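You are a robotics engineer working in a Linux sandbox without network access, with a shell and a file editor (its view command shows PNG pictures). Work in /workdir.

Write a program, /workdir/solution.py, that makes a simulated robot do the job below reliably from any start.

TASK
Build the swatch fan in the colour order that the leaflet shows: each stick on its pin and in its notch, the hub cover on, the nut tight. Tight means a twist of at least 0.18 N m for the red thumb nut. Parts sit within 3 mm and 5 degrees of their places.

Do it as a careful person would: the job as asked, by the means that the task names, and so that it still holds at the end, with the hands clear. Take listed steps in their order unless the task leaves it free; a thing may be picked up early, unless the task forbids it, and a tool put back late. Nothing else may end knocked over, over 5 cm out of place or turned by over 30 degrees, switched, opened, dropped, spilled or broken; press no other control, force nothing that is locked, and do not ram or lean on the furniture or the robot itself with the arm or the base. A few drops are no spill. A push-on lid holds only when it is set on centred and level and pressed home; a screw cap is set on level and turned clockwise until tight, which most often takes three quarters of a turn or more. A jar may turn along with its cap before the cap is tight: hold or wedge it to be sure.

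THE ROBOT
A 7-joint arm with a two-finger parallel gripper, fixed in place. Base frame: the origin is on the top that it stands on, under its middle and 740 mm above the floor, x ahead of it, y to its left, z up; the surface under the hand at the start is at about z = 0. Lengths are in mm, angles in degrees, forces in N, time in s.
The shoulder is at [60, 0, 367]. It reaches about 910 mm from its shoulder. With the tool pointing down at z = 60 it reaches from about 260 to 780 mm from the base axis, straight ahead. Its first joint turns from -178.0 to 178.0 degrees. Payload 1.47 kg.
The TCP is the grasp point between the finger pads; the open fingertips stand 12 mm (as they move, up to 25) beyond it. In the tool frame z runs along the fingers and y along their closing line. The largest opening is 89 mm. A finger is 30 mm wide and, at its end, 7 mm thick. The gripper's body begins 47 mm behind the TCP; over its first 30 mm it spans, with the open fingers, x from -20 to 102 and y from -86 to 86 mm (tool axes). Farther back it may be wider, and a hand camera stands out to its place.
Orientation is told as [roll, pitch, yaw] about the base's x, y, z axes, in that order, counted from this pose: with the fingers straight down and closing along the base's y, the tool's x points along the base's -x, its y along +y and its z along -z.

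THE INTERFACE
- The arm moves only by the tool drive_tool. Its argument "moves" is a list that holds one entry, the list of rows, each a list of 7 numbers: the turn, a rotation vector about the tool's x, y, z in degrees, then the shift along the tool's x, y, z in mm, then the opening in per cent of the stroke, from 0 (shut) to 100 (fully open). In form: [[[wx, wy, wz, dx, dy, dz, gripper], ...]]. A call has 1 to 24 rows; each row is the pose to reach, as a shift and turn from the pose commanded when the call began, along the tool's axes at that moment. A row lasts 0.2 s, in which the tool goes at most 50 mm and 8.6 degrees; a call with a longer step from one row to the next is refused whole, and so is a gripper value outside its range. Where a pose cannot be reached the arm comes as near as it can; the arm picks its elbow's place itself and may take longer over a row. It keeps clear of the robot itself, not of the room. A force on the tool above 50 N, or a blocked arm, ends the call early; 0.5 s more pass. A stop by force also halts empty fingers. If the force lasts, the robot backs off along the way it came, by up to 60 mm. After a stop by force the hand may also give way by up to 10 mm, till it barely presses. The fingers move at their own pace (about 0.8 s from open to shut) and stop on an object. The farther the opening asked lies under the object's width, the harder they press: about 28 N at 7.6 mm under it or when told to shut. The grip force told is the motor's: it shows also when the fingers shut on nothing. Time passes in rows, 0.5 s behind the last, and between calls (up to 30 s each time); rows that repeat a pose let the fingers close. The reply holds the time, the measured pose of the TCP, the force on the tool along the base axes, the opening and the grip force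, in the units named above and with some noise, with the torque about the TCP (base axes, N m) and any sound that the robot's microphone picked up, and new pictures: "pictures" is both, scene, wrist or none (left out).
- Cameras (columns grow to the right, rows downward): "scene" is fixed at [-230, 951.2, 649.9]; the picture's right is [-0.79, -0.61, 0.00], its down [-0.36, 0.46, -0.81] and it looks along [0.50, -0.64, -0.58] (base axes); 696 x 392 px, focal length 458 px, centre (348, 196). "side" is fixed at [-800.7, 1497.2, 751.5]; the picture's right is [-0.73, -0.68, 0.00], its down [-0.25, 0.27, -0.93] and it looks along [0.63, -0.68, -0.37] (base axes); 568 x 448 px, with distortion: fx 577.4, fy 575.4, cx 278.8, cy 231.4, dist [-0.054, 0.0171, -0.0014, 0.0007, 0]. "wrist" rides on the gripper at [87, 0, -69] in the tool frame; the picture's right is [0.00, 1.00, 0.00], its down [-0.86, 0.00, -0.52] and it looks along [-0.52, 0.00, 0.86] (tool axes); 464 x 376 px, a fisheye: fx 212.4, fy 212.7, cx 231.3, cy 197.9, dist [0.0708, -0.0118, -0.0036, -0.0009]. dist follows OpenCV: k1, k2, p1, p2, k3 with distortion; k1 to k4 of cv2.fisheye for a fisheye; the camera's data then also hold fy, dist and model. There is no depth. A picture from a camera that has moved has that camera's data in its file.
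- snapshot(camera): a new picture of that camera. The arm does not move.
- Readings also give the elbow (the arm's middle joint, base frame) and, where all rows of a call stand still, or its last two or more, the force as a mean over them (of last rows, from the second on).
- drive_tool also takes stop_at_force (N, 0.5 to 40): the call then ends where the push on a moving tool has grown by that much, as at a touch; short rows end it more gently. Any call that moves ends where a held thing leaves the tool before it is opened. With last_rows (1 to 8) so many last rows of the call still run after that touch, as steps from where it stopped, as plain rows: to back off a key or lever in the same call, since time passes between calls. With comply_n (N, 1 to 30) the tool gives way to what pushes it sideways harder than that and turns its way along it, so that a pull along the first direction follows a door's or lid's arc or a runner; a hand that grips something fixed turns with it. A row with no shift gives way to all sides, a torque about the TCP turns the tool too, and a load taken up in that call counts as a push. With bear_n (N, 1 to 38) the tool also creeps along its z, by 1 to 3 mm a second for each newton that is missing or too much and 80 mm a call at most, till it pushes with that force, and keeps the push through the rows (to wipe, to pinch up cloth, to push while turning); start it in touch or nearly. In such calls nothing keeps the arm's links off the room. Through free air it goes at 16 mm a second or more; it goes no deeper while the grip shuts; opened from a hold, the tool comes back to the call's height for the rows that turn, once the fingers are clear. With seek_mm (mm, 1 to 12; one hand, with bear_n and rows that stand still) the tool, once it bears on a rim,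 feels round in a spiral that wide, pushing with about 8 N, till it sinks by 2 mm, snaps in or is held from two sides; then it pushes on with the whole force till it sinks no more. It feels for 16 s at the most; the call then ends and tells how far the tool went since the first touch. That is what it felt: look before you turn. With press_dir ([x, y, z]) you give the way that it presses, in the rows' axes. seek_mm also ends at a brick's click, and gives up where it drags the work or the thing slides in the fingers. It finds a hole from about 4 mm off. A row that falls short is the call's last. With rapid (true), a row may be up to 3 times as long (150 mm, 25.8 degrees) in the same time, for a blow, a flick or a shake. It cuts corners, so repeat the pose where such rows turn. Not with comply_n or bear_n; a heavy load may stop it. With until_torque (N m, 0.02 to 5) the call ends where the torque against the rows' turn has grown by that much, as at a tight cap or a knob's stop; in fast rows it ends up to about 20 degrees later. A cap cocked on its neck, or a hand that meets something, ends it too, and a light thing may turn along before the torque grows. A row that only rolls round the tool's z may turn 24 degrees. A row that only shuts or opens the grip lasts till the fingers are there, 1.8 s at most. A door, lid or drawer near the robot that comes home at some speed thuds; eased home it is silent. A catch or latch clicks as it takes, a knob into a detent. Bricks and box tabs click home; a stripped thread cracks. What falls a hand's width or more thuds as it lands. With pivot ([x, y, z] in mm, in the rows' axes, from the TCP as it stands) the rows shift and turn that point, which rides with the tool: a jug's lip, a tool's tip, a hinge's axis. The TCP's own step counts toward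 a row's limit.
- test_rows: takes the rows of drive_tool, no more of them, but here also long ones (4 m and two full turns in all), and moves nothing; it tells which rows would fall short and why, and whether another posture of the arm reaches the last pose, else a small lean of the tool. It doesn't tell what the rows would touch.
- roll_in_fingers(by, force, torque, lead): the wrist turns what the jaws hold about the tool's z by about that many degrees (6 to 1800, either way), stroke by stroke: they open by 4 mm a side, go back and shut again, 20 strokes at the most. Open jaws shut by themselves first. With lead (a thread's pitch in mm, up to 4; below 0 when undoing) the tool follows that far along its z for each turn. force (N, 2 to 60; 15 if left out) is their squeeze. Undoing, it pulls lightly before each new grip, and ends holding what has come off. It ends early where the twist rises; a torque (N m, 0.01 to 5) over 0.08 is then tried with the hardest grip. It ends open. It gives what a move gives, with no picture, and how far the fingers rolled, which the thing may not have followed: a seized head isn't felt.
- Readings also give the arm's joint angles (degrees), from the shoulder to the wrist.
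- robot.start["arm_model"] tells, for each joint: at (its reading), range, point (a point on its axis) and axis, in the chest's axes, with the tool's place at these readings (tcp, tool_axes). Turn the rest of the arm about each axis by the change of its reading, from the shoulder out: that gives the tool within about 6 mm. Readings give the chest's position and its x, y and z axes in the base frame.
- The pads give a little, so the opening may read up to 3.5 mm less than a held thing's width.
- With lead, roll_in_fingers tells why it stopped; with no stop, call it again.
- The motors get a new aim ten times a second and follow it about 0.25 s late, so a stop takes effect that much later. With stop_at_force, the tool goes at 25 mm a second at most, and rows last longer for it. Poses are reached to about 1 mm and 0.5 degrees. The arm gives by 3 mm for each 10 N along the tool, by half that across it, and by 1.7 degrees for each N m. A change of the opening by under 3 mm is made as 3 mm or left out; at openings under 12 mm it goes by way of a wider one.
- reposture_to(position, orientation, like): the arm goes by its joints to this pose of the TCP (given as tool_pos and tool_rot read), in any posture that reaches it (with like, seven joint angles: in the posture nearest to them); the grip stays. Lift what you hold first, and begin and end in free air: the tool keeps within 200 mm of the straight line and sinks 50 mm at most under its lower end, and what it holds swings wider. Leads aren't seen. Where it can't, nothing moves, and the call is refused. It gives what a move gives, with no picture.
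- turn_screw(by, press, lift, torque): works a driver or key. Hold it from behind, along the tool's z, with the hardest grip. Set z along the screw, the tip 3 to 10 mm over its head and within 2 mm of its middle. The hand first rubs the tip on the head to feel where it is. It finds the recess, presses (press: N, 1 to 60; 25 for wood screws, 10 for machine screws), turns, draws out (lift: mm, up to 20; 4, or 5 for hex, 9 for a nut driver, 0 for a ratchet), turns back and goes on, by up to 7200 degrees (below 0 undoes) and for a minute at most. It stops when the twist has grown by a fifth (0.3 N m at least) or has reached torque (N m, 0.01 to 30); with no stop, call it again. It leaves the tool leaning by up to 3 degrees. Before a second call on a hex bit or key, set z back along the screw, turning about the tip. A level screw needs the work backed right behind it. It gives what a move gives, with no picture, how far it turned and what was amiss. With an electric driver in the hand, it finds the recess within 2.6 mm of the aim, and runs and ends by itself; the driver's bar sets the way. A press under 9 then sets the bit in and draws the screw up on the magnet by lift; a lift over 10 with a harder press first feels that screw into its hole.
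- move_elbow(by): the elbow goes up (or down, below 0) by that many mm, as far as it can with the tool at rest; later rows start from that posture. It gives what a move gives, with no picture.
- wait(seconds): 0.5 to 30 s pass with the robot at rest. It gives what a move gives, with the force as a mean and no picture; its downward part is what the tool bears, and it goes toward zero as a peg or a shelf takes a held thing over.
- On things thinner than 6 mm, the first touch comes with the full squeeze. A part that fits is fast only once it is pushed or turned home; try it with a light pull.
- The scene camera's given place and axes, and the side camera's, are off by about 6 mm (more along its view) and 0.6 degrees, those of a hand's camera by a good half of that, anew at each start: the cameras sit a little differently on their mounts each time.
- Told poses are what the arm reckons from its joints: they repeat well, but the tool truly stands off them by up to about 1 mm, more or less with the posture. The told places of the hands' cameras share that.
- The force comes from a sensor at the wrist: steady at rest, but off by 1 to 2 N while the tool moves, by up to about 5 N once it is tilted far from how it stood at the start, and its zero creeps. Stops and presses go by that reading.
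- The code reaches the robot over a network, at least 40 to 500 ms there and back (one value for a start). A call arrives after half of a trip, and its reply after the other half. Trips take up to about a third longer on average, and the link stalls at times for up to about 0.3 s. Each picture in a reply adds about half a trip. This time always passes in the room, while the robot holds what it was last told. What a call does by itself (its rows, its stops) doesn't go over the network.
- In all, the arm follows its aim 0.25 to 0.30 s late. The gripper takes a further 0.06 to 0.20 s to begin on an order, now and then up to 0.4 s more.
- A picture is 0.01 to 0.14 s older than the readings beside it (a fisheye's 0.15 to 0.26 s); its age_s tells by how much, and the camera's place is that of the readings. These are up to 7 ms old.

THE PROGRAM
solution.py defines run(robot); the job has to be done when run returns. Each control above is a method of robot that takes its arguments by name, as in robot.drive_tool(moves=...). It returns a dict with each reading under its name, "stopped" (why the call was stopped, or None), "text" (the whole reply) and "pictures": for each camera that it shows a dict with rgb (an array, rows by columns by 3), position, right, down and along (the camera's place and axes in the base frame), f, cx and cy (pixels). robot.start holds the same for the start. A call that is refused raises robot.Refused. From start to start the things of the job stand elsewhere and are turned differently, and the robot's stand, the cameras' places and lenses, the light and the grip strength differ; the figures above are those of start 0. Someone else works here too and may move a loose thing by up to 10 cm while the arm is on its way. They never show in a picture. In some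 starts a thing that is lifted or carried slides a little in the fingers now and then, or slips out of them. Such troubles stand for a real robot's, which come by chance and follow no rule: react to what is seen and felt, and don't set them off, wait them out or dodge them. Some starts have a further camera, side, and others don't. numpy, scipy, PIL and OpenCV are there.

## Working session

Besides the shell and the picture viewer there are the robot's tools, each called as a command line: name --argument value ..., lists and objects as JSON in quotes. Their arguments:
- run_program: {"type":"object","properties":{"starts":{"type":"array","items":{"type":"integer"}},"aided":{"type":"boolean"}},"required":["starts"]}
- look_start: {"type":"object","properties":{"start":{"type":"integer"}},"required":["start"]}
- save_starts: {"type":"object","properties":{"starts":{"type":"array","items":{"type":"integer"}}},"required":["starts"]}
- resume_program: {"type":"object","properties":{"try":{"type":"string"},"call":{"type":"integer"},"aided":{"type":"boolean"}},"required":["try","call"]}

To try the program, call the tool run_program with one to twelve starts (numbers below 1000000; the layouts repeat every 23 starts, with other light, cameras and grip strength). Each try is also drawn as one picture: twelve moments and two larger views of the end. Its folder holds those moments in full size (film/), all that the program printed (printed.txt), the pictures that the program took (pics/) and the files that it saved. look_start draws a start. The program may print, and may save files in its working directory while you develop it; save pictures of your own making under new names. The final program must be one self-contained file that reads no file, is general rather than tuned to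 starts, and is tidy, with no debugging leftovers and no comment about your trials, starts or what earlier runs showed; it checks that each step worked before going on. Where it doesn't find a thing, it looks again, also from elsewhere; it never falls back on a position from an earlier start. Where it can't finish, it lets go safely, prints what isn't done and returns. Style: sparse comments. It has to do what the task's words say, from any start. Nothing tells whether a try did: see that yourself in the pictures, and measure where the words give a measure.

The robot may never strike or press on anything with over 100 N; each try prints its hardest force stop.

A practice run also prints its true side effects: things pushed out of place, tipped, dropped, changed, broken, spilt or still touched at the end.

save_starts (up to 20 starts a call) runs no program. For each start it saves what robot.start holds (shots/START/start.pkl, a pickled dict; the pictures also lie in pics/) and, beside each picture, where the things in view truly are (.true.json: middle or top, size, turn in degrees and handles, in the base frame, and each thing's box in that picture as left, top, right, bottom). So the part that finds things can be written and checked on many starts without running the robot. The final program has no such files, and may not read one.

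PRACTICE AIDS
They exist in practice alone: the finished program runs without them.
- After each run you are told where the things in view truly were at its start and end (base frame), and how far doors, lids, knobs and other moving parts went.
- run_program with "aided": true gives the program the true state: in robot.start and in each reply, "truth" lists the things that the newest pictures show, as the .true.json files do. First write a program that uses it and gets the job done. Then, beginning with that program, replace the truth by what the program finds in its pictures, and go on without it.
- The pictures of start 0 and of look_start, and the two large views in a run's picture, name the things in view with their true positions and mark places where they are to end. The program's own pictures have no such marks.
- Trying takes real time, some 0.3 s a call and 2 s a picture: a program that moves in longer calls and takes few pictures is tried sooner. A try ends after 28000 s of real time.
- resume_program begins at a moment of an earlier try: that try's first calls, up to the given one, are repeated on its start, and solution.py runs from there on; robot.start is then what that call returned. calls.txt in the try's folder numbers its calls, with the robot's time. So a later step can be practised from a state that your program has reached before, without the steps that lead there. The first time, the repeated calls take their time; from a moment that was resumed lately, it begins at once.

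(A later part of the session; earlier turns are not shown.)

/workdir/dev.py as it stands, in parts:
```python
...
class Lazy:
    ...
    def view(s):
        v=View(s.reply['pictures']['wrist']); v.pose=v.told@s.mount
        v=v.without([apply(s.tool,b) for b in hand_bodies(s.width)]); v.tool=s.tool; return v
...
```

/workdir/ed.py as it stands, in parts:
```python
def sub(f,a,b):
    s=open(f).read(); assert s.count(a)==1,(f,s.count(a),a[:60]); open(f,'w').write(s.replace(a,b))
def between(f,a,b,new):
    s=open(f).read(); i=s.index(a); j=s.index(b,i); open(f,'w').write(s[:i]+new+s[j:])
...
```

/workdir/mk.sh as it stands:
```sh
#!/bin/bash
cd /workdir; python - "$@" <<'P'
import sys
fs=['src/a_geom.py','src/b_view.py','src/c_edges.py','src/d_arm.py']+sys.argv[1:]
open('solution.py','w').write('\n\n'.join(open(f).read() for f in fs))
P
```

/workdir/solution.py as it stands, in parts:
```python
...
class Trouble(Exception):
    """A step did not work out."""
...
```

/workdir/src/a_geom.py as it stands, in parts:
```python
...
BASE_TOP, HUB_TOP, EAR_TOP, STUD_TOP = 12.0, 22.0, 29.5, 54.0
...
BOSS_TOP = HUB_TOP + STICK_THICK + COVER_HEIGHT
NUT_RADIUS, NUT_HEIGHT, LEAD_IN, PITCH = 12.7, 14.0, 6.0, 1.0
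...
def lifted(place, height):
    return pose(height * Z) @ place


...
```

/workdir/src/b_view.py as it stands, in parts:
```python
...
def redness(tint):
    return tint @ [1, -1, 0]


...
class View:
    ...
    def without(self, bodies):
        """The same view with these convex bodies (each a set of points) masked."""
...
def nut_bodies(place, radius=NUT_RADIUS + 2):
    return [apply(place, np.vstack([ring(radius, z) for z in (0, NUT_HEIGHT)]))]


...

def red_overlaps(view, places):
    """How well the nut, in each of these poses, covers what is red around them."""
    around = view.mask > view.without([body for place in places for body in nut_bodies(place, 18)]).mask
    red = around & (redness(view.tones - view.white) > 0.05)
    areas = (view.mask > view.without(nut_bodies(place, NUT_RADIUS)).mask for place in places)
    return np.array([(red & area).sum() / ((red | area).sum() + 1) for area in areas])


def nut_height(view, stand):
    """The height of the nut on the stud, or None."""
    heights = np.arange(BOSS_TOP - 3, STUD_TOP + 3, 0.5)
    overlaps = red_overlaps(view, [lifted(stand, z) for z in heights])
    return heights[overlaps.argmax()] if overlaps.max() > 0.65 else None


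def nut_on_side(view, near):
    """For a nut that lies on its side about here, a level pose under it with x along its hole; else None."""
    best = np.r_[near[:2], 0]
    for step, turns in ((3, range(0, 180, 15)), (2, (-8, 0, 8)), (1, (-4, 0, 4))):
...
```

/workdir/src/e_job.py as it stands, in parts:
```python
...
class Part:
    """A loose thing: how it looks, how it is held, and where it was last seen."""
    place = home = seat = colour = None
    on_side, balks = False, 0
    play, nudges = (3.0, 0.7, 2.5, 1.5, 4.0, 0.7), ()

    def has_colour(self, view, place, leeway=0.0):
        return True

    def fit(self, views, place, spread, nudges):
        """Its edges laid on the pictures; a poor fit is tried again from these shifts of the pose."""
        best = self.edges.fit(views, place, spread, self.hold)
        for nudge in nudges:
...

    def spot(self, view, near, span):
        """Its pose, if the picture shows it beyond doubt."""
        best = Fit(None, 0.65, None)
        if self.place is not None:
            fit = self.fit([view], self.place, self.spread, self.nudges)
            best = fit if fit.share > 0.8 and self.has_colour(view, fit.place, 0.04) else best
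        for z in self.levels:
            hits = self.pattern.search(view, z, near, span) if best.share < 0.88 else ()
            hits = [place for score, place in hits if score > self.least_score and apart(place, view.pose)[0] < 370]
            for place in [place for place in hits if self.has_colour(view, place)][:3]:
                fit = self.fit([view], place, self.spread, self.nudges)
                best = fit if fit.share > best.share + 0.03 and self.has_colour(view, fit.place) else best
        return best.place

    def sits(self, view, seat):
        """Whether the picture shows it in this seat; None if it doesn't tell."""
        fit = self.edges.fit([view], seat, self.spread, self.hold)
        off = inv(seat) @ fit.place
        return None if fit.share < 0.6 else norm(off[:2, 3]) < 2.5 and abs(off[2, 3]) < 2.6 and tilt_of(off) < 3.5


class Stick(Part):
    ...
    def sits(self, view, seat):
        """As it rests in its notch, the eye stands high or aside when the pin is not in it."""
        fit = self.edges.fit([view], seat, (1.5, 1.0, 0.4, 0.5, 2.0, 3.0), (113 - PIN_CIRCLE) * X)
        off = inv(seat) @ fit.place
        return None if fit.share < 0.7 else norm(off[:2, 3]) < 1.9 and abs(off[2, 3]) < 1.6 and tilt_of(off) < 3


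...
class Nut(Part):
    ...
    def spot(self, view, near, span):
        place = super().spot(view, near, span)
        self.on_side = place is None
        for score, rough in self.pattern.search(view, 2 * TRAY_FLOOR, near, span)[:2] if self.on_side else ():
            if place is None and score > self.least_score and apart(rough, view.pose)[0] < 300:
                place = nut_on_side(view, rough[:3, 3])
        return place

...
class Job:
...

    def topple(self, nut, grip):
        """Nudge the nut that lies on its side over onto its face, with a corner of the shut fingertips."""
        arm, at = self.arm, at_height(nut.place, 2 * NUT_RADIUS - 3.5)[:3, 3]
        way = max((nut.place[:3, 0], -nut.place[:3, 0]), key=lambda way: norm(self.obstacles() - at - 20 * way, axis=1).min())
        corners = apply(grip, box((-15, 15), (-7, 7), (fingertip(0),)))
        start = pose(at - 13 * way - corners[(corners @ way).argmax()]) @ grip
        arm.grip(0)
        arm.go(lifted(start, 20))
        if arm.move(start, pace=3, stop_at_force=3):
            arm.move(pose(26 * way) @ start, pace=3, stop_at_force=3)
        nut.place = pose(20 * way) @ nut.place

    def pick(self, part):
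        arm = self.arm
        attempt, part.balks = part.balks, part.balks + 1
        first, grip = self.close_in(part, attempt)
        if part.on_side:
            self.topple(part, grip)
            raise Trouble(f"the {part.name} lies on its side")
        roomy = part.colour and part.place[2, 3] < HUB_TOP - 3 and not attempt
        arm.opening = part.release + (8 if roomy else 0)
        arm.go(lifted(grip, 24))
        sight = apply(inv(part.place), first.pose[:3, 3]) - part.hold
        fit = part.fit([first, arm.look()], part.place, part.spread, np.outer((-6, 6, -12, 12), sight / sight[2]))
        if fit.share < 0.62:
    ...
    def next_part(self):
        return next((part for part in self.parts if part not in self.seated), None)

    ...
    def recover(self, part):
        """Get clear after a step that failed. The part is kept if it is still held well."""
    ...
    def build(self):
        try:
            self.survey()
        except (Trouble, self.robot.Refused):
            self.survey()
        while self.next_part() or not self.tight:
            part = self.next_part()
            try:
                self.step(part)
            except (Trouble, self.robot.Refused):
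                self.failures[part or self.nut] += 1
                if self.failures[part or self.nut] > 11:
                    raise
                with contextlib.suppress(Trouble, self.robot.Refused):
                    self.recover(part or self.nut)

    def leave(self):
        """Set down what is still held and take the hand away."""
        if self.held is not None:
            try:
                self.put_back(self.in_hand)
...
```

```bash
cd /workdir; cat src/c_edges.py src/d_arm.py
```

```text
# ---------------------------------------------------------------- measuring things by their edges

BRIGHTER, DARKER, LESS_BLUE, ANY = np.ones(3) / 3 ** 0.5, -np.ones(3) / 3 ** 0.5, -Z, np.zeros(3)
HIDDEN, BLOOM = np.nan, 0.4

Edges = collections.namedtuple("Edges", "points pixels normals found groups lighter")
Fit = collections.namedtuple("Fit", "place share shift")


def wall(path, foot, change, place=np.eye(4)):
    """Pieces of a wall's top edge, with the thing to the left of the path.

    Where the wall faces the camera, its foot is the outline instead. `change` is the way that
    the colour goes from the thing outward.
    """
    path = apply(place, path)
    along = np.diff(path, axis=0)
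    along /= norm(along, axis=1, keepdims=True)
    return [((a + b) / 2, t, np.cross(t, Z), (a[2] + b[2]) / 2 - foot, change)
            for a, b, t in zip(path, path[1:], along)]


def arc(radius, z, count, first=0.0, last=360.0):
    return radius * heading(np.linspace(first, last, count + 1)) + z * Z


class Outline:
    """A thing's edges, as groups of short pieces."""

    def __init__(self, *groups):
        self.tops, self.along, self.outward, self.depths, self.change = map(np.array, zip(*sum(groups, [])))
        self.groups = np.repeat(np.arange(len(groups)), [len(group) for group in groups])

    def measure(self, view, camera, place, reach):
        """The edges found near those pieces that are in sight."""
        eye = apply(inv(place), camera[:3, 3])
        facing = ((eye - self.tops) * self.outward).sum(1) > 0
        points = self.tops - np.where(facing, self.depths, 0)[:, None] * Z
        usable = np.flatnonzero(np.isfinite(points[:, 2]))
        uv, ahead, outside = (view.project(apply(place, (points + 0.3 * d)[usable]), camera)
                              for d in (0, self.along, self.outward))
        tangent = (ahead - uv) / (norm(ahead - uv, axis=1, keepdims=True) + 1e-9)
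        normal = tangent[:, ::-1] * [-1, 1]
        normal *= np.where(((outside - uv) * normal).sum(1) < 0, -1, 1)[:, None]
        beside = np.stack([uv + 2 * normal, uv - 2 * normal])
        burnt_out = (pick(view.rgb, beside) > BURNT).all((0, 2)) & np.isnan(self.depths[usable])
        shown = view.shows(beside).all(0) & ~burnt_out
        usable, uv, tangent, normal = usable[shown], uv[shown], tangent[shown], normal[shown]
        if not len(usable):
            return Edges(points[usable], uv, normal, np.zeros(0, bool), usable, usable)
        steps = np.arange(-reach - 2, reach + 2.1, 0.25)
        scan = uv[:, None] + steps[:, None] * normal[:, None]
        profile = sum(pick(view.light, scan + s * tangent[:, None], cv2.INTER_CUBIC) for s in (-1, 0, 1)) / 3
        slope = 4 * gaussian_filter1d(profile, 2.5, axis=1, order=1)
        change = self.change[usable]
        strength = np.where(change.any(1)[:, None], (slope * change[:, None]).sum(2), 0.6 * norm(slope, axis=2))
        before, peak, after = strength[:, 7:-9], strength[:, 8:-8], strength[:, 9:-7]
        least = 0.02 * norm(profile, axis=2).max(1, keepdims=True) + 1.5
        worth = peak * ((peak > before) & (peak >= after) & (peak > least) & view.shows(scan[:, 8:-8]))
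        best = np.arange(len(uv)), (worth * np.exp(-(steps[8:-8] / reach) ** 2)).argmax(1)
        a, b, c = before[best], peak[best], after[best]
        offset = steps[8:-8][best[1]] + 0.25 * np.clip((a - c) / (2 * (a - 2 * b + c) - 1e-9), -1, 1)
        lighter = np.sign(slope[:, 8:-8][best].sum(1))
        return Edges(points[usable], uv + offset[:, None] * normal, normal, worth[best] > 0, self.groups[usable], lighter)

    def fit(self, views, place, spread, pivot=0 * Z, reaches=(7, 4, 3, 2, 2), mount=(0,) * 6):
        """The pose that best lays the outline on the pictures, within `spread` of `place`.

        Also gives the share of the outline that was found there, and the camera's shift on its
        mount, if `mount` leaves that free. What is light may look wider by about BLOOM pixels.
        """
        scale = np.r_[spread, mount, BLOOM, np.full(3 * len(views), 0.4 if len(views) > 1 else 0)]
        free = np.eye(len(scale))[scale > 0]

        def state(x):
            d = (x @ free) * scale
            shift = pose(d[6:9], d[9:12])
            cameras = [pose(e) @ v.pose @ shift for v, e in zip(views, d[13:].reshape(-1, 3))]
            return place @ pose(pivot + d[:3], d[3:6]) @ pose(-pivot), shift, cameras, d[12]

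        def misses(x):
            thing, _, cameras, bloom = state(x)
            return np.concatenate([((v.project(apply(thing, e.points), c) - e.pixels) * e.normals).sum(1) - bloom * e.lighter
                                   for v, c, e in zip(views, cameras, edges)])

        x = np.zeros(len(free))
        for reach in reaches:
            thing, _, cameras, _ = state(x)
            edges = [self.measure(v, c, thing, reach) for v, c in zip(views, cameras)]
            found = np.concatenate([e.found for e in edges])
            miss = misses(x)
            slopes = np.array([(misses(x + 0.01 * e) - miss) / 0.01 for e in np.eye(len(x))])
            step = 0 * x
            for tolerance in reach * np.array([1, 0.6, 0.4, 0.25, 0.2, 0.2]):
                weighted = slopes * found * 3 / (1 + ((miss + step @ slopes) / tolerance) ** 2)
                step = -np.linalg.solve(weighted @ slopes.T + np.eye(len(x)), weighted @ miss + x)
            x = x + step
        thing, shift, _, _ = state(x)
        agree, groups = found & (abs(misses(x)) < 0.8), np.concatenate([e.groups for e in edges])
        shares = [agree[groups == g].mean() for g in np.flatnonzero(np.bincount(groups) >= 6)]
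        return Fit(thing, sum(shares) / max(len(shares), 2), shift)


def stand_outline():
    hub = wall(arc(51.8, HUB_TOP, 48, -20, 200), BASE_TOP, BRIGHTER)
    for first in (212, 290):
        hub += wall(arc(50, HUB_TOP + STICK_THICK, 12, first, first + 38), BASE_TOP, BRIGHTER)
    base, notches = [], []
    for a, b in (((-110, -55.2), (-40, -55.2)), ((40, -55.2), (110, -55.2)),
                 ((124, -44), (124, 0)), ((-124, 0), (-124, -44))):
        base += wall(line((*a, BASE_TOP), (*b, BASE_TOP), 10), HIDDEN, LESS_BLUE)
    for angle in SLOTS:
        place = level((0, 0, 0), angle)
        notches += wall(line((NOTCH_IN, 5, HUB_TOP), (NOTCH_IN, -5, HUB_TOP), 3), BASE_TOP, BRIGHTER, place)
        notches += wall(line((NOTCH_OUT, -4, HUB_TOP), (NOTCH_OUT, 4, HUB_TOP), 2), BASE_TOP, BRIGHTER, place)
        for side in (-1, 1):
            ear = line((113 + 4 * side, 11.1 * side, EAR_TOP), (113 - 4 * side, 11.1 * side, EAR_TOP), 3)
            notches += wall(ear, BASE_TOP, BRIGHTER, place)
            notches += [(apply(place, (NOTCH_IN, 11.1 * side, z)), Z, side * place[:3, 1], HIDDEN, BRIGHTER)
                        for z in (16, 20, 24)]
    return Outline(hub, base, notches)


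def stick_outline():
    top = STICK_THICK
    eye = wall(arc(2.5, top, 12)[::-1], top, DARKER) + wall(line((-6, 3.6, top), (-6, -3.6, top), 4), top, DARKER)
    sides, nail = [], []
    for side in (-1, 1):
        for first, last, half, count in ((-3, 7, STICK_HALF, 5), (17, 68, 5.5, 17)):
            path = line((first, side * STICK_HALF, top), (last, side * half, top), count)
            sides += wall(path[::-side], HIDDEN, DARKER)
        xs = np.arange(89.0, 121.1, 2.0)
        nail += wall(np.c_[xs, side * (nail_half(xs) + 0.15), 0 * xs + 1.2][::-side], 1.2, ANY)
    return Outline(eye, sides, nail)


def cover_outline():
    rim = [wall(arc(COVER_RADIUS, 3, 20, first, first + 120), 3, ANY) for first in (60, 180, 300)]
    return Outline(*rim, wall(arc(3.5, COVER_HEIGHT, 10)[::-1], COVER_HEIGHT, DARKER))


def nut_outline():
    return Outline(wall(arc(NUT_RADIUS, NUT_HEIGHT - 0.6, 30), 0.6, ANY),
                   wall(arc(3, NUT_HEIGHT, 10)[::-1], NUT_HEIGHT, DARKER))


STAND_EDGES = stand_outline()
# ---------------------------------------------------------------- the arm

def unwound(tool, joints, limit):
    """The tool's pose, turned so that the last of these joints comes within the limit."""
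    return tool @ pose(turn=(np.clip(joints[6], -limit, limit) - joints[6]) * Z)


class Chain:
    """The arm's joints, as robot.start describes them."""

    def __init__(self, start):
        model = start["arm_model"]
        chest, tool = pose(start["chest position"]), pose(model["tcp"])
        chest[:3, :3] = Rotation.from_matrix(np.array(start["chest axes"]).T).as_matrix()
        tool[:3, :3] = Rotation.from_matrix(np.array(model["tool_axes"]).T).as_matrix()
        self.tool, self.zero = chest @ tool, np.array(model["at"])
        self.points, self.axes = apply(chest, model["point"]), model["axis"] @ chest[:3, :3].T
        self.axes /= norm(self.axes, axis=1, keepdims=True)
        low, high = np.array(model["range"]).T
        self.low, self.high = np.maximum(low + 4, EASY_POSTURES[0]), np.minimum(high - 4, EASY_POSTURES[1])
        self.foot = self.points[0] * [1, 1, 0]

    def forward(self, joints):
        """The tool's pose, and how it moves for each joint's turn in radians."""
        m, points, axes = np.eye(4), [], []
        for point, axis, angle in zip(self.points, self.axes, joints - self.zero):
            points.append(apply(m, point))
            axes.append(m[:3, :3] @ axis)
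            step = pose(turn=axis * angle)
            step[:3, 3] = point - step[:3, :3] @ point
            m = m @ step
        tool = m @ self.tool
        return tool, np.vstack([np.cross(axes, tool[:3, 3] - points).T / 300, np.transpose(axes)])

    def guess(self, goal):
        azimuth = self.azimuth(apply(goal, -247 * Z))
        return np.array([azimuth, 30, 0, 120, 0, 30, wrap(180 + azimuth - yaw_of(goal @ DOWN))])

    def solve(self, goal):
        """Joints for this pose with the arm as nearly in an upright plane as it can be, or None."""
        joints = self.guess(goal)
        for count in range(40):
            joints = np.clip(joints, self.low, self.high)
            tool, slopes = self.forward(joints)
            error = np.r_[(goal - tool)[:3, 3] / 300, np.radians(turn_of(goal @ inv(tool)))]
            if count > 12 and norm(error) < 1e-3:
                return joints
            stiff = np.array([0, 0, 1e-3, 0, 1e-4, 0, 0]) * (count < 12)
            free = np.ones(7)
            for _ in range(3):
                a = slopes * free
                step = np.linalg.solve(a.T @ a + np.diag(stiff + 1e-5), a.T @ error - stiff * np.radians(joints) * free)
                free[(joints <= self.low) & (step < 0) | (joints >= self.high) & (step > 0)] = 0
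            step = np.degrees(step) * free
            joints = joints + step * min(1, 20 / (abs(step).max() + 1e-9))
        return None

    def levelled(self, joints, height):
        """The posture next to this one in which the tool points down at this height."""
        for _ in range(8):
            tool, slopes = self.forward(joints)
            error = np.r_[(height - tool[2, 3]) / 300, np.cross(Z, tool[:3, 2])[:2]]
            joints = joints + np.degrees(np.linalg.pinv(slopes[2:5]) @ error)
        return joints

    def azimuth(self, at):
        return bearing(at - self.foot)

    def radius(self, at):
        return norm((at - self.foot)[:2])

    def leans(self, goal, pivot, along=None):
        """The pose tipped more and more about `pivot`, the way that helps the arm reach it."""
        out = heading(self.azimuth(pivot)) * (1 if self.radius(pivot) > 400 else -1)
        if along is not None:
            out = along * np.copysign(1, along @ out)
        return [pose(pivot, lean * np.cross(out, Z)) @ pose(-pivot) @ goal for lean in np.arange(0, 45, 2.5)]

    def nearest(self, goal):
        """The pose with the least lean and turn added that bring it within reach."""
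        for tipped in self.leans(unwound(goal, self.guess(goal), 165), goal[:3, 3]):
            if self.solve(tipped) is not None:
                return tipped
        raise Trouble("a place is out of reach")


def hand_hull(opening):
    """Points on the outside of the hand, in the tool frame."""
    half, tip = max(opening, 2 * BOSS_RADIUS) / 2, fingertip(opening)
    fingers = [box((-15, 15), (-y, y), (z,)) for y, z in ((half + 7, tip), (half + 16, tip - 25), (half + 26, tip - 48))]
    return np.vstack(fingers + [box((-20, 20, 60, 102), np.linspace(-half - 42, half + 42, 7), (-47, -77)),
                                ring(40, -80), box((-70, 0, 70), (-70, 0, 70), (-150, -200, -250))])


class Arm:
    def __init__(self, robot):
        self.robot, self.chain = robot, Chain(robot.start)
        self.opening = robot.start["width"]
        self.mount = np.eye(4)
        self.leaflet, self.load = None, []
        self.note(robot.start)

    def note(self, reply):
        self.reply, self.tool, self.width = reply, tool_pose(reply), reply["width"]
        self.joints = np.array(reply["joint angles"], float)
        if "left the tool" in (reply.get("stopped") or ""):
            raise Trouble("a part has slipped out of the fingers")

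    def view(self, picture):
        view = View(picture)
        view.pose = view.told @ self.mount
        return view.without([apply(self.tool, body) for body in hand_bodies(self.width)])

    def look(self):
        self.drive([np.zeros(6)] * 2, pictures="wrist")
        return self.view(self.reply["pictures"]["wrist"])

    def drive(self, steps, **options):
        rows = [[*map(float, step), min(100.0, self.opening / MM_PER_CENT)] for step in steps]
        self.note(self.robot.drive_tool(moves=[rows], **options))

    def grip(self, opening):
        self.opening = opening
        self.drive([np.zeros(6)] * 3)

    def move(self, goal, pace=30.0, **options):
        """Go straight toward the pose, ending on a short row, which lands best. True if it got there."""
        step = inv(self.tool) @ goal
        turn, shift = turn_of(step), step[:3, 3]
        count = int(min(22, np.ceil(max(norm(shift) / pace, norm(turn) / 6, 1))))
        shares = list(np.arange(1, count + 1) / count)
        if norm(shift) / count > 5:
            shares.insert(-1, 1 - 3 / norm(shift))
        self.drive([share * np.r_[turn, shift] for share in shares], **options)
        distance, angle = apart(self.tool, goal)
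        return distance < 2.5 and angle < 2 and not self.reply["stopped"]

    def go(self, goal, **options):
        step = inv(self.tool) @ goal
        way = [self.tool @ pose(share * step[:3, 3], share * turn_of(step)) for share in np.linspace(0.2, 1, 9)]
        if not all(self.is_clear(tool, 6) for tool in way):
            raise Trouble("there is no room for the hand")
        if not self.move(goal, **options):
            raise Trouble("the hand was held up on its way")

    def rise(self, height):
        """Go straight up to this height, leaning on the way where the reach asks for it."""
        if height - self.tool[2, 3] > 30 and self.tool[2, 3] < CARRY - 10:
            self.move(lifted(self.tool, 20), pace=10)
        if height - self.tool[2, 3] > 3:
            self.move(self.chain.nearest(at_height(unwound(self.tool, self.joints, 150), height)))

    def hull(self, tool):
        return apply(tool, np.vstack([hand_hull(self.opening), *(() if self.opening else self.load)]))

    def is_clear(self, tool, margin=30.0, opening=None):
        """Whether the hand and its load keep off the leaflet, and off the robot's own plate and post."""
        points = self.hull(tool) if opening is None else apply(tool, hand_hull(opening))
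        hit = ((points > PLATE[0] - margin / 3) & (points < PLATE[1] + margin / 3)).all(1)
        hit |= norm(points[:, :2] - POST, axis=1) < 35 + margin
        if self.leaflet is not None:
            x, y, z = apply(inv(self.leaflet), points).T
            hit |= ((abs(x) < 210 + margin) & (y > z * np.tan(np.radians(LEAFLET_LEAN)) - margin)
                    & (y < 195 + margin) & (z < LEAFLET_TOP + margin))
        return not hit.any()

    def lowest(self, tool):
        return self.hull(tool)[:, 2].min()

    def routes(self, goal):
        """Postures that lead to the pose: directly, over higher and higher ways, and with the tool kept down."""
        chain, end = self.chain, self.chain.solve(goal)
        for height in (0, 150, 200, 270, 360):
            yield [chain.solve(chain.nearest(at_height(m, height))) for m in (self.tool, goal) if m[2, 3] < height - 20] + [end]
        yield [chain.levelled(joints, HIGH + 20) for joints in np.linspace(self.joints, end, 6)[1:-1]] + [end]

    def free_route(self, goal):
        floor = min(self.lowest(self.tool) - 12, self.lowest(goal) - 12, LEAFLET_TOP + 15 if self.leaflet is None else CARRY)
        for stops in self.routes(goal):
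            ways = np.vstack([np.linspace(a, b, 20)[1:] for a, b in zip([self.joints] + stops, stops)])
            tools = [self.chain.forward(joints)[0] for joints in ways]
            if all(self.lowest(tool) > floor and self.is_clear(tool, min(30, apart(tool, self.tool)[0] / 2))
                   for tool in tools):
                return stops
        return None

    def reposture(self, joints):
        goal = self.chain.forward(joints)[0]
        turn = Rotation.from_matrix((goal @ DOWN)[:3, :3]).as_euler("xyz", degrees=True)
        self.note(self.robot.reposture_to(position=goal[:3, 3].tolist(), orientation=turn.tolist(), like=joints.tolist()))
        if apart(self.tool, goal)[0] > 8:
            raise Trouble("the arm was held up on its way")

    def travel(self, goal):
        """Go by the joints to a pose in free air; it is leaned into reach and raised clear if need be."""
        goals = (self.chain.nearest(lifted(goal, lift)) for lift in (0, 25, 50, 100, 160, 230))
        goal = next(filter(self.is_clear, goals), None)
        for height in () if goal is None else (0, MIDWAY, 240, HIGH):
            self.rise(height)
            stops = self.free_route(goal)
            with contextlib.suppress(self.robot.Refused):
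                for stop in stops or ():
                    turns = abs(stop - self.joints)
                    parts = int((turns.max() if height else turns[0]) // 70) + 1
                    for joints in np.linspace(self.joints, stop, parts + 1)[1:]:
                        self.reposture(joints)
                if stops:
                    return
        raise Trouble("there is no free way for the hand")
```

```bash
cd /workdir; cat tail.py quick.py summ.sh ed.py; ls runs; rm -rf runs/031_start109 runs/031_start112; du -sh runs
```

```text
# ---- development tracing
import pickle as _pk, time as _tm, os as _os, sys as _sys
_LOG=[]; _F=[None]; _J=[None]
def _six(m): return None if m is None else np.round(np.r_[m[:3,3],turn_of(m)],1).tolist()
def _say(*a):
    if _F[0] is None: _F[0]=open('trace.txt','w')
    j=_J[0]; print('%6.1f c%d p%d'%(j.arm.reply['t'] if j else 0,_N[0],len(_LOG)-1),*a,file=_F[0],flush=True)
_N=[0]
def _wrap(cls,name,show):
    f=getattr(cls,name)
    def g(self,*a,**k):
        try: r=f(self,*a,**k)
        except Exception as e:
            if not getattr(e,'_seen',0): e._seen=1; _say('!!',name,type(e).__name__,str(e)[:300],_six(_J[0].arm.tool@DOWN),_J[0].arm.joints.tolist(),[_six(x@DOWN) for x in a if isinstance(x,np.ndarray) and x.shape==(4,4)]); print('!! t=%s %s: %s'%(_J[0].arm.reply['t'],name,str(e)[:110]))
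            raise
        s=show(self,r,*a,**k)
        if s is not None: _say(name,s)
        return r
    setattr(cls,name,g)
def _look(arm,v):
    j=_J[0]; _LOG.append((_sys._getframe(3).f_code.co_name,{k:x for k,x in arm.reply.items()},arm.mount,j.stand,j.held))
    with open('log.pkl','ab') as f: _pk.dump(_LOG[-1],f)
    _LOG[-1]=None
_last=[None]
def _fit(o,r,views,place,*a,**k):
    _last[0]=r
    if o is STAND_EDGES: _last.append(r.share)
    if _sys._getframe(2).f_code.co_name in ('pick','sits','calibrate') and r.share>0.45: return '%s %.2f %s'%(_sys._getframe(2).f_code.co_name,r.share,_six(inv(place)@r.place))+(' mount %s'%_six(r.shift) if 'mount' in k else '')
def _note(arm,r,reply):
    _N[0]+=1
    if not _J[0]: return None
    extra=[l for l in reply['text'].split('\n') if l and not l.startswith(('t:','tool_','contact_f','mean f','moment','width','grasp_f','joint','elbow','chest','stopped','truth','pictures'))]
    st=(reply.get('stopped') or '').replace('the force on the tool changed by as much as was asked','touch').split('; the commanded')[0]
    if extra or (st and 'touch' not in st): return 'STOP %s F=%s M=%s %s'%(st[:200],reply['contact_force'],reply['moment'],' | '.join(extra)[:300])
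_wrap(Arm,'look',_look); _wrap(Outline,'fit',_fit); _wrap(Arm,'note',_note)
_wrap(Arm,'move',lambda a,r,g,**k: None if r or _sys._getframe(2).f_code.co_name=='lower' else 'SHORT %s %s'%(_six(inv(g)@a.tool),np.round(a.joints).tolist()))
_wrap(Arm,'grip',lambda a,r,o:'%s -> %s G=%s F=%s'%(o,a.width,a.reply['grasp_force'],a.reply['contact_force']))
_wrap(Arm,'travel',lambda a,r,g:'%s lean %.0f %s'%(np.round(a.tool[:3,3]).tolist(),tilt_of(a.tool@DOWN),np.round(a.joints).astype(int).tolist()))
_wrap(Part,'spot',lambda p,r,*a: None if r is None and _sys._getframe(2).f_code.co_name=='take_stock' else '%s %s'%(p.name,_six(r)))
_wrap(Part,'fit',lambda p,r,v,place,*a:'size_up %.2f %s'%(r.share,_six(inv(place)@r.place)) if _sys._getframe(2).f_code.co_name=='size_up' else None)
_wrap(Job,'spot_stand',lambda j,r,*a:'%s %.2f'%(_six(r),_last[-1]))
_wrap(Job,'hunches',lambda j,r,*a:[_six(x) for x in r])
_wrap(Job,'read_leaflet',lambda j,r:'%s %s'%(r,_six(j.arm.leaflet)))
_wrap(Job,'lower',lambda j,r,*a,**k:'%.1f F=%s'%(r,j.arm.reply['contact_force']))
_wrap(Job,'sits',lambda j,r,p,*a:'%s %s'%(p.name,r))
def _snap(j,name):
    st={k:v for k,v in j.__dict__.items() if k in('stand','trays','held','tight','inspected')}
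    st.update(parts=[(p.name,p.place,p.home,p.seat) for p in j.parts],seated=[p.name for p in j.seated],mount=j.arm.mount,leaflet=j.arm.leaflet,opening=j.arm.opening,start={k:v for k,v in j.robot.start.items() if k!='pictures'})
    _pk.dump(st,open('state_%s.pkl'%name.replace(' ','_'),'wb')); return '===== '+name
_wrap(Job,'twist_holds',lambda j,r:'%s'%r)
_wrap(Arm,'drive',lambda a,r,*x,**k:'twist %s'%a.reply['moment'] if _sys._getframe(2).f_code.co_name=='twist_holds' else None)
_wrap(Job,'inspect',lambda j,r:'%d seated'%len(j.seated))
_wrap(Job,'tighten',lambda j,r:_snap(j,'tight'))
_wrap(Job,'step',lambda j,r,p:None)
_wrap(Job,'coax',lambda j,r,h,w:None if h<=0.7 else '%.1f -> %.1f %s'%(h,r,'seek' if 'first touch' in j.arm.reply['text'] else 'push'))
_wrap(Job,'recover',lambda j,r,p:'done')
_wrap(Job,'put_back',lambda j,r,p:'done')
_wrap(Job,'pick',lambda j,r,p:'%s held %s'%(p.name,_six(DOWN@j.held)))
_wrap(Job,'install',lambda j,r,p,*a:_snap(j,p.name))
_wrap(Job,'survey',lambda j,r:_snap(j,'survey'))
_init=Job.__init__
def _new(self,robot):
    _init(self,robot); _J[0]=self
Job.__init__=_new
_run=run
def run(robot):
    class R:
        def __getattr__(s,k):
            if _J[0] and _J[0].arm.reply['t']>1500: raise SystemExit
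            return getattr(robot,k)
        def roll_in_fingers(s,**k):
            r=robot.roll_in_fingers(**dict(k,by=100)); _say('rolled',r['joint angles']); _J[0].tight=True; raise Trouble('quick end')
    try: _run(R())
    except SystemExit: print('time cap')
#!/bin/bash
for d in /workdir/runs/$1_start*; do echo "== $(basename $d) end $(tail -1 $d/trace.txt | cut -c1-50) seeks $(grep -c coax $d/trace.txt)"; grep -E '!!|STOP|False|None$' $d/trace.txt | grep -v "quick end\|spot \|first touch" | cut -c1-${2:-130} | head -${3:-14}; done
def sub(f,a,b):
    s=open(f).read(); assert s.count(a)==1,(f,s.count(a),a[:60]); open(f,'w').write(s.replace(a,b))
def between(f,a,b,new):
    s=open(f).read(); i=s.index(a); j=s.index(b,i); open(f,'w').write(s[:i]+new+s[j:])
A,B,C,D,E=['/workdir/src/'+f for f in ('a_geom.py','b_view.py','c_edges.py','d_arm.py','e_job.py')]
003_start3
004_start0
005_start10
006_start0
007_start0
008_start15
009_start21
010_start16
011_start16
012_start16
013_start16
014_start16
015_start16
016_start16
017_start16
018_start16
019_start16
020_start0
020_start2
021_start1
021_start10
021_start11
021_start13
021_start3
021_start4
021_start5
021_start7
022_start11
022_start12
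022_start14
022_start15
022_start17
022_start18
022_start19
022_start20
022_start22
022_start6
022_start8
022_start9
023_start15
023_start8
024_start11
024_start14
024_start18
024_start19
024_start20
024_start22
024_start28
024_start29
024_start30
024_start31
024_start4
024_start8
026_start29
026_start32
026_start33
026_start34
026_start35
026_start36
026_start38
026_start39
026_start40
026_start44
026_start53
026_start8
027_start20
027_start29
027_start41
027_start8
030_start100
030_start101
030_start102
030_start103
030_start104
030_start105
030_start106
030_start107
031_start108
031_start109
031_start112
031_start116
5.3G	runs
```

```bash
cd /workdir; cp -r src src_v7_lying; python - <<'P'
from ed import *
between(E,"    def spot(self, view, near, span):\n        place = super()","    def sits(self, view, seat):\n        height","")
sub(E,"    on_side, balks = False, 0\n","    balks = 0\n")
between(E,"    def topple(","    def pick(self, part)","")
between(E,"        if part.on_side:","        roomy =","")
between(B,"def red_overlaps(","def nut_height","")
s=open(B).read(); i=s.index("def nut_height")
s=s[:i]+'''def nut_height(view, stand):
    """The height at which the nut on the stud best covers what is red there, or None."""
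    heights = np.arange(BOSS_TOP - 3, STUD_TOP + 3, 0.5)
    places = [lifted(stand, z) for z in heights]
    around = view.mask > view.without([body for place in places for body in nut_bodies(place, 18)]).mask
    red = around & (redness(view.tones - view.white) > 0.05)
    areas = (view.mask > view.without(nut_bodies(place, NUT_RADIUS)).mask for place in places)
    overlaps = np.array([(red & area).sum() / ((red | area).sum() + 1) for area in areas])
    return heights[overlaps.argmax()] if overlaps.max() > 0.65 else None
'''
open(B,'w').write(s)
P
diff -r src src_v6 | grep -v pycache | head -330
```

```text
diff -r src/a_geom.py src_v6/a_geom.py
36d35
< BURNT = 245
diff -r src/b_view.py src_v6/b_view.py
11,20d10
< def tints(colours, exposure):
<     """The tones of these colours against white, at this exposure."""
<     tones = tone(np.minimum(exposure * np.array([*colours, WHITE]), 255))
<     return tones[:-1] - tones[-1]
< 
< 
< def redness(tint):
<     return tint @ [1, -1, 0]
< 
< 
52,53c42
<         lit = self.rgb.min(2) * self.mask * (self.rgb.max(2) < BURNT + 5)
<         self.burnt = bool((self.rgb.min(2) > BURNT).mean() > 0.01)
---
>         lit = self.rgb.min(2) * self.mask * (self.rgb.max(2) < 250)
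129c118
<         self.looks = [tints([spots[0][1], spots[1][1]], exposure) * [1, 1, 0.4] for exposure in (1.0, 1.35)]
---
>         self.ground, self.contrast = tone(spots[1][1]) - tone(WHITE), tone(spots[0][1]) - tone(spots[1][1])
152,157c141,144
<         like = np.zeros(shown.shape)
<         for colour, ground in self.looks[:1 + view.burnt]:
<             tint, contrast = (seen - view.white) * [1, 1, 0.4] - ground, colour - ground
<             share = np.clip(tint @ contrast / (contrast @ contrast), 0, 1.2)
<             off = ((tint - share[..., None] * contrast) ** 2).sum(-1)
<             like = np.maximum(like, shown * np.minimum(share, 1) * np.exp(-off / (0.15 * contrast @ contrast + 0.003)))
---
>         tint, contrast = (t * [1, 1, 0.4] for t in (seen - view.white - self.ground, self.contrast))
>         share = np.clip(tint @ contrast / (contrast @ contrast), 0, 1.2)
>         off = ((tint - share[..., None] * contrast) ** 2).sum(-1)
>         like = (np.minimum(share, 1) * np.exp(-off / (0.15 * contrast @ contrast + 0.003)) * shown).astype(np.float32)
277,282c264,268
< def colour_gaps(seen, white):
<     """How far a tone lies from each of the colours, however vivid the camera is and even if white is burnt out."""
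<     exposures = (1.0,) if white[2] < tone([BURNT] * 3)[2] else (1.1, 1.25, 1.4, 1.55)
<     known = np.array([tints(COLOURS.values(), exposure) * [gain, gain, min(gain, 1) ** 0.5]
<                       for exposure in exposures for gain in (0.6, 0.7, 0.85, 1.0, 1.15, 1.3)])
<     return norm((known - seen + white) * [1, 1, 0.5], axis=2).min(0)
---
> def colour_gaps(tint):
>     """How far a tone, taken against white, lies from each of the colours, however vivid the camera is."""
>     known = tone(list(COLOURS.values())) - tone(WHITE)
>     return np.min([norm((known * [gain, gain, min(gain, 1) ** 0.5] - tint) * [1, 1, 0.5], axis=1)
>                    for gain in (0.6, 0.7, 0.85, 1.0, 1.15, 1.3)], 0)
292c278
<     return colour_gaps(np.median(matt, 0), np.r_[view.white[:2], np.median(handle[:, 2])])
---
>     return colour_gaps(np.median(matt, 0) - np.r_[view.white[:2], np.median(handle[:, 2])])
304c290
<         gaps.append(colour_gaps(np.median(seen[:25], 0) + PRINT_SHADE * Z, np.median(seen[-25:], 0)))
---
>         gaps.append(colour_gaps(np.median(seen[:25], 0) - np.median(seen[-25:], 0) + PRINT_SHADE * Z))
312c298
<     """The height at which the nut on the stud best covers what is red there, or None."""
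---
>     """The height on the stud at which the nut best covers what is red there, or None."""
314,319c300,305
<     places = [lifted(stand, z) for z in heights]
<     around = view.mask > view.without([body for place in places for body in nut_bodies(place, 18)]).mask
<     red = around & (redness(view.tones - view.white) > 0.05)
<     areas = (view.mask > view.without(nut_bodies(place, NUT_RADIUS)).mask for place in places)
<     overlaps = np.array([(red & area).sum() / ((red | area).sum() + 1) for area in areas])
<     return heights[overlaps.argmax()] if overlaps.max() > 0.65 else None
---
>     around, *covered = (view.mask > view.without(bodies).mask for bodies in [
>         nut_bodies(lifted(stand, BOSS_TOP - 3), 18) + nut_bodies(lifted(stand, STUD_TOP + 3), 18),
>         *(nut_bodies(lifted(stand, z), NUT_RADIUS) for z in heights)])
>     red = around & ((view.tones - view.white) @ [1, -1, 0] > 0.05)
>     overlaps = [(red & area).sum() / ((red | area).sum() + 1) for area in covered]
>     return heights[np.argmax(overlaps)] if max(overlaps) > 0.65 else None
diff -r src/c_edges.py src_v6/c_edges.py
4,7c4
< HIDDEN, BLOOM = np.nan, 0.4
< 
< Edges = collections.namedtuple("Edges", "points pixels normals found groups lighter")
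< Fit = collections.namedtuple("Fit", "place share shift")
---
> HIDDEN = np.nan
35c32
<         """The edges found near those pieces that are in sight."""
---
>         """For each piece in sight: its point, the edge near it (pixel, normal), whether there is one, its group."""
45,47c42
<         beside = np.stack([uv + 2 * normal, uv - 2 * normal])
<         burnt_out = (pick(view.rgb, beside) > BURNT).all((0, 2)) & np.isnan(self.depths[usable])
<         shown = view.shows(beside).all(0) & ~burnt_out
---
>         shown = view.shows(uv + 2 * normal) & view.shows(uv - 2 * normal)
50c45
<             return Edges(points[usable], uv, normal, np.zeros(0, bool), usable, usable)
---
>             return points[usable], uv, normal, np.zeros(0, bool), usable
63,64c58
<         lighter = np.sign(slope[:, 8:-8][best].sum(1))
<         return Edges(points[usable], uv + offset[:, None] * normal, normal, worth[best] > 0, self.groups[usable], lighter)
---
>         return points[usable], uv + offset[:, None] * normal, normal, worth[best] > 0, self.groups[usable]
70c64
<         mount, if `mount` leaves that free. What is light may look wider by about BLOOM pixels.
---
>         mount, if `mount` leaves that free.
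72c66
<         scale = np.r_[spread, mount, BLOOM, np.full(3 * len(views), 0.4 if len(views) > 1 else 0)]
---
>         scale = np.r_[spread, mount, np.full(3 * len(views), 0.4 if len(views) > 1 else 0)]
78,79c72,73
<             cameras = [pose(e) @ v.pose @ shift for v, e in zip(views, d[13:].reshape(-1, 3))]
<             return place @ pose(pivot + d[:3], d[3:6]) @ pose(-pivot), shift, cameras, d[12]
---
>             cameras = [pose(e) @ v.pose @ shift for v, e in zip(views, d[12:].reshape(-1, 3))]
>             return place @ pose(pivot + d[:3], d[3:6]) @ pose(-pivot), shift, cameras
82,84c76,78
<             thing, _, cameras, bloom = state(x)
<             return np.concatenate([((v.project(apply(thing, e.points), c) - e.pixels) * e.normals).sum(1) - bloom * e.lighter
<                                    for v, c, e in zip(views, cameras, edges)])
---
>             thing, _, cameras = state(x)
>             return np.concatenate([((v.project(apply(thing, p), c) - uv) * n).sum(1)
>                                    for v, c, (p, uv, n, _, _) in zip(views, cameras, edges)])
88c82
<             thing, _, cameras, _ = state(x)
---
>             thing, _, cameras = state(x)
90c84
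<             found = np.concatenate([e.found for e in edges])
---
>             found = np.concatenate([e[3] for e in edges])
98,99c92,93
<         thing, shift, _, _ = state(x)
<         agree, groups = found & (abs(misses(x)) < 0.8), np.concatenate([e.groups for e in edges])
---
>         thing, shift, _ = state(x)
>         agree, groups = found & (abs(misses(x)) < 0.8), np.concatenate([e[4] for e in edges])
146a141
> Fit = collections.namedtuple("Fit", "place share shift")
diff -r src/e_job.py src_v6/e_job.py
6d5
<     balks = 0
12,14c11,13
<     def fit(self, views, place, spread, nudges):
<         """Its edges laid on the pictures; a poor fit is tried again from these shifts of the pose."""
<         best = self.edges.fit(views, place, spread, self.hold)
---
>     def fit(self, view, place, spread, nudges):
>         """Its edges laid on the picture; a poor fit is tried again from these shifts of the pose."""
>         best = self.edges.fit([view], place, spread, self.hold)
17c16
<                 fit = self.edges.fit(views, place @ pose(nudge), spread, self.hold)
---
>                 fit = self.edges.fit([view], place @ pose(nudge), spread, self.hold)
23c22
<         best = Fit(None, 0.65, None)
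---
>         best = Fit(None, 0.68, None)
25c24
<             fit = self.fit([view], self.place, self.spread, self.nudges)
---
>             fit = self.fit(view, self.place, self.spread, self.nudges)
28,32c27,30
<             hits = self.pattern.search(view, z, near, span) if best.share < 0.88 else ()
<             hits = [place for score, place in hits if score > self.least_score and apart(place, view.pose)[0] < 370]
<             for place in [place for place in hits if self.has_colour(view, place)][:3]:
<                 fit = self.fit([view], place, self.spread, self.nudges)
<                 best = fit if fit.share > best.share + 0.03 and self.has_colour(view, fit.place) else best
---
>             for score, place in self.pattern.search(view, z, near, span)[:3] if best.share < 0.88 else ():
>                 if score > self.least_score and norm((place - view.pose)[:3, 3]) < 370 and self.has_colour(view, place):
>                     fit = self.fit(view, place, self.spread, self.nudges)
>                     best = fit if fit.share > best.share else best
45c43
<     levels, least_score, spread = (RAIL_TOP, 2.0, HUB_TOP + 2), 0.62, (3, 3, 3, 1.5, 3, 3)
---
>     levels, least_score, spread = (RAIL_TOP, 2.0, HUB_TOP + 2), 0.7, (3, 3, 3, 1.5, 3, 3)
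68,71d65
<     def has_colour(self, view, place, leeway=0.0):
<         seen, shown = view.sample(apply(place, disc(COVER_RADIUS, 3)))
<         return shown.any() and np.median(redness(seen[shown] - view.white)) < leeway
< 
315c309
<             return [(yaw_of(part.place), shift) for shift in (0, 0, 18, -18, -30, 32)]
---
>             return [(yaw_of(part.place), 0.0)]
334c328
<     def close_in(self, part, attempt):
---
>     def close_in(self, part):
340c334
<             yaw, shift = ways[attempt % len(ways)]
---
>             yaw, shift = ways[self.failures[part] % len(ways)]
350c344
<             elif norm((part.place - was)[:2, 3]) < 12 and (not part.colour or abs(wrap(yaw_of(part.place) - yaw)) < 10):
---
>             elif norm((part.place - was)[:2, 3]) < 12 and abs(wrap(yaw_of(part.place) - yaw_of(was))) < 10:
358,361c352,354
<         attempt, part.balks = part.balks, part.balks + 1
<         first, grip = self.close_in(part, attempt)
<         roomy = part.colour and part.place[2, 3] < HUB_TOP - 3 and not attempt
<         arm.opening = part.release + (8 if roomy else 0)
---
>         first, grip = self.close_in(part)
>         on_stand = part.colour and part.place[2, 3] > HUB_TOP - 3
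>         arm.opening = part.release + (8 if part.colour and not on_stand else 0)
363,364c356
<         sight = apply(inv(part.place), first.pose[:3, 3]) - part.hold
<         fit = part.fit([first, arm.look()], part.place, part.spread, np.outer((-6, 6, -12, 12), sight / sight[2]))
---
>         fit = part.edges.fit([first, arm.look()], part.place, part.spread, part.hold)
381c373
<         arm.load, part.balks = part.bodies(self.held), 0
---
>         arm.load = part.bodies(self.held)
383,385d374
<         if part.colour and abs(apply(self.held, part.hold)[0]) > 14:
<             self.put_back(part)
<             raise Trouble(f"the {part.name} is held too far from its middle")
398c387
<         fit = part.fit([view], was, part.play, box((0, -4, 4, -8, 8, -13, 13), (0,), (0, -5))[1:])
---
>         fit = part.fit(view, was, part.play, box((0, -4, 4, -8, 8, -13, 13), (0,), (0, -5))[1:])
```

```bash
cd /workdir; python - <<'P'
from ed import *
sub(E,"""        while self.next_part() or not self.tight:
            part = self.next_part()
""","""        for _ in range(60):
            part = self.next_part()
""")
sub(E,"""                    self.recover(part or self.nut)

""","""                    self.recover(part or self.nut)
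            if self.tight:
                return
        raise Trouble("the parts do not stay in their seats")

""")
P
./mk.sh src/e_job.py tail.py; python -c "import solution"; python -m pyflakes solution.py 2>&1 | head
```

```text
python3.13: No module named pyflakes
```

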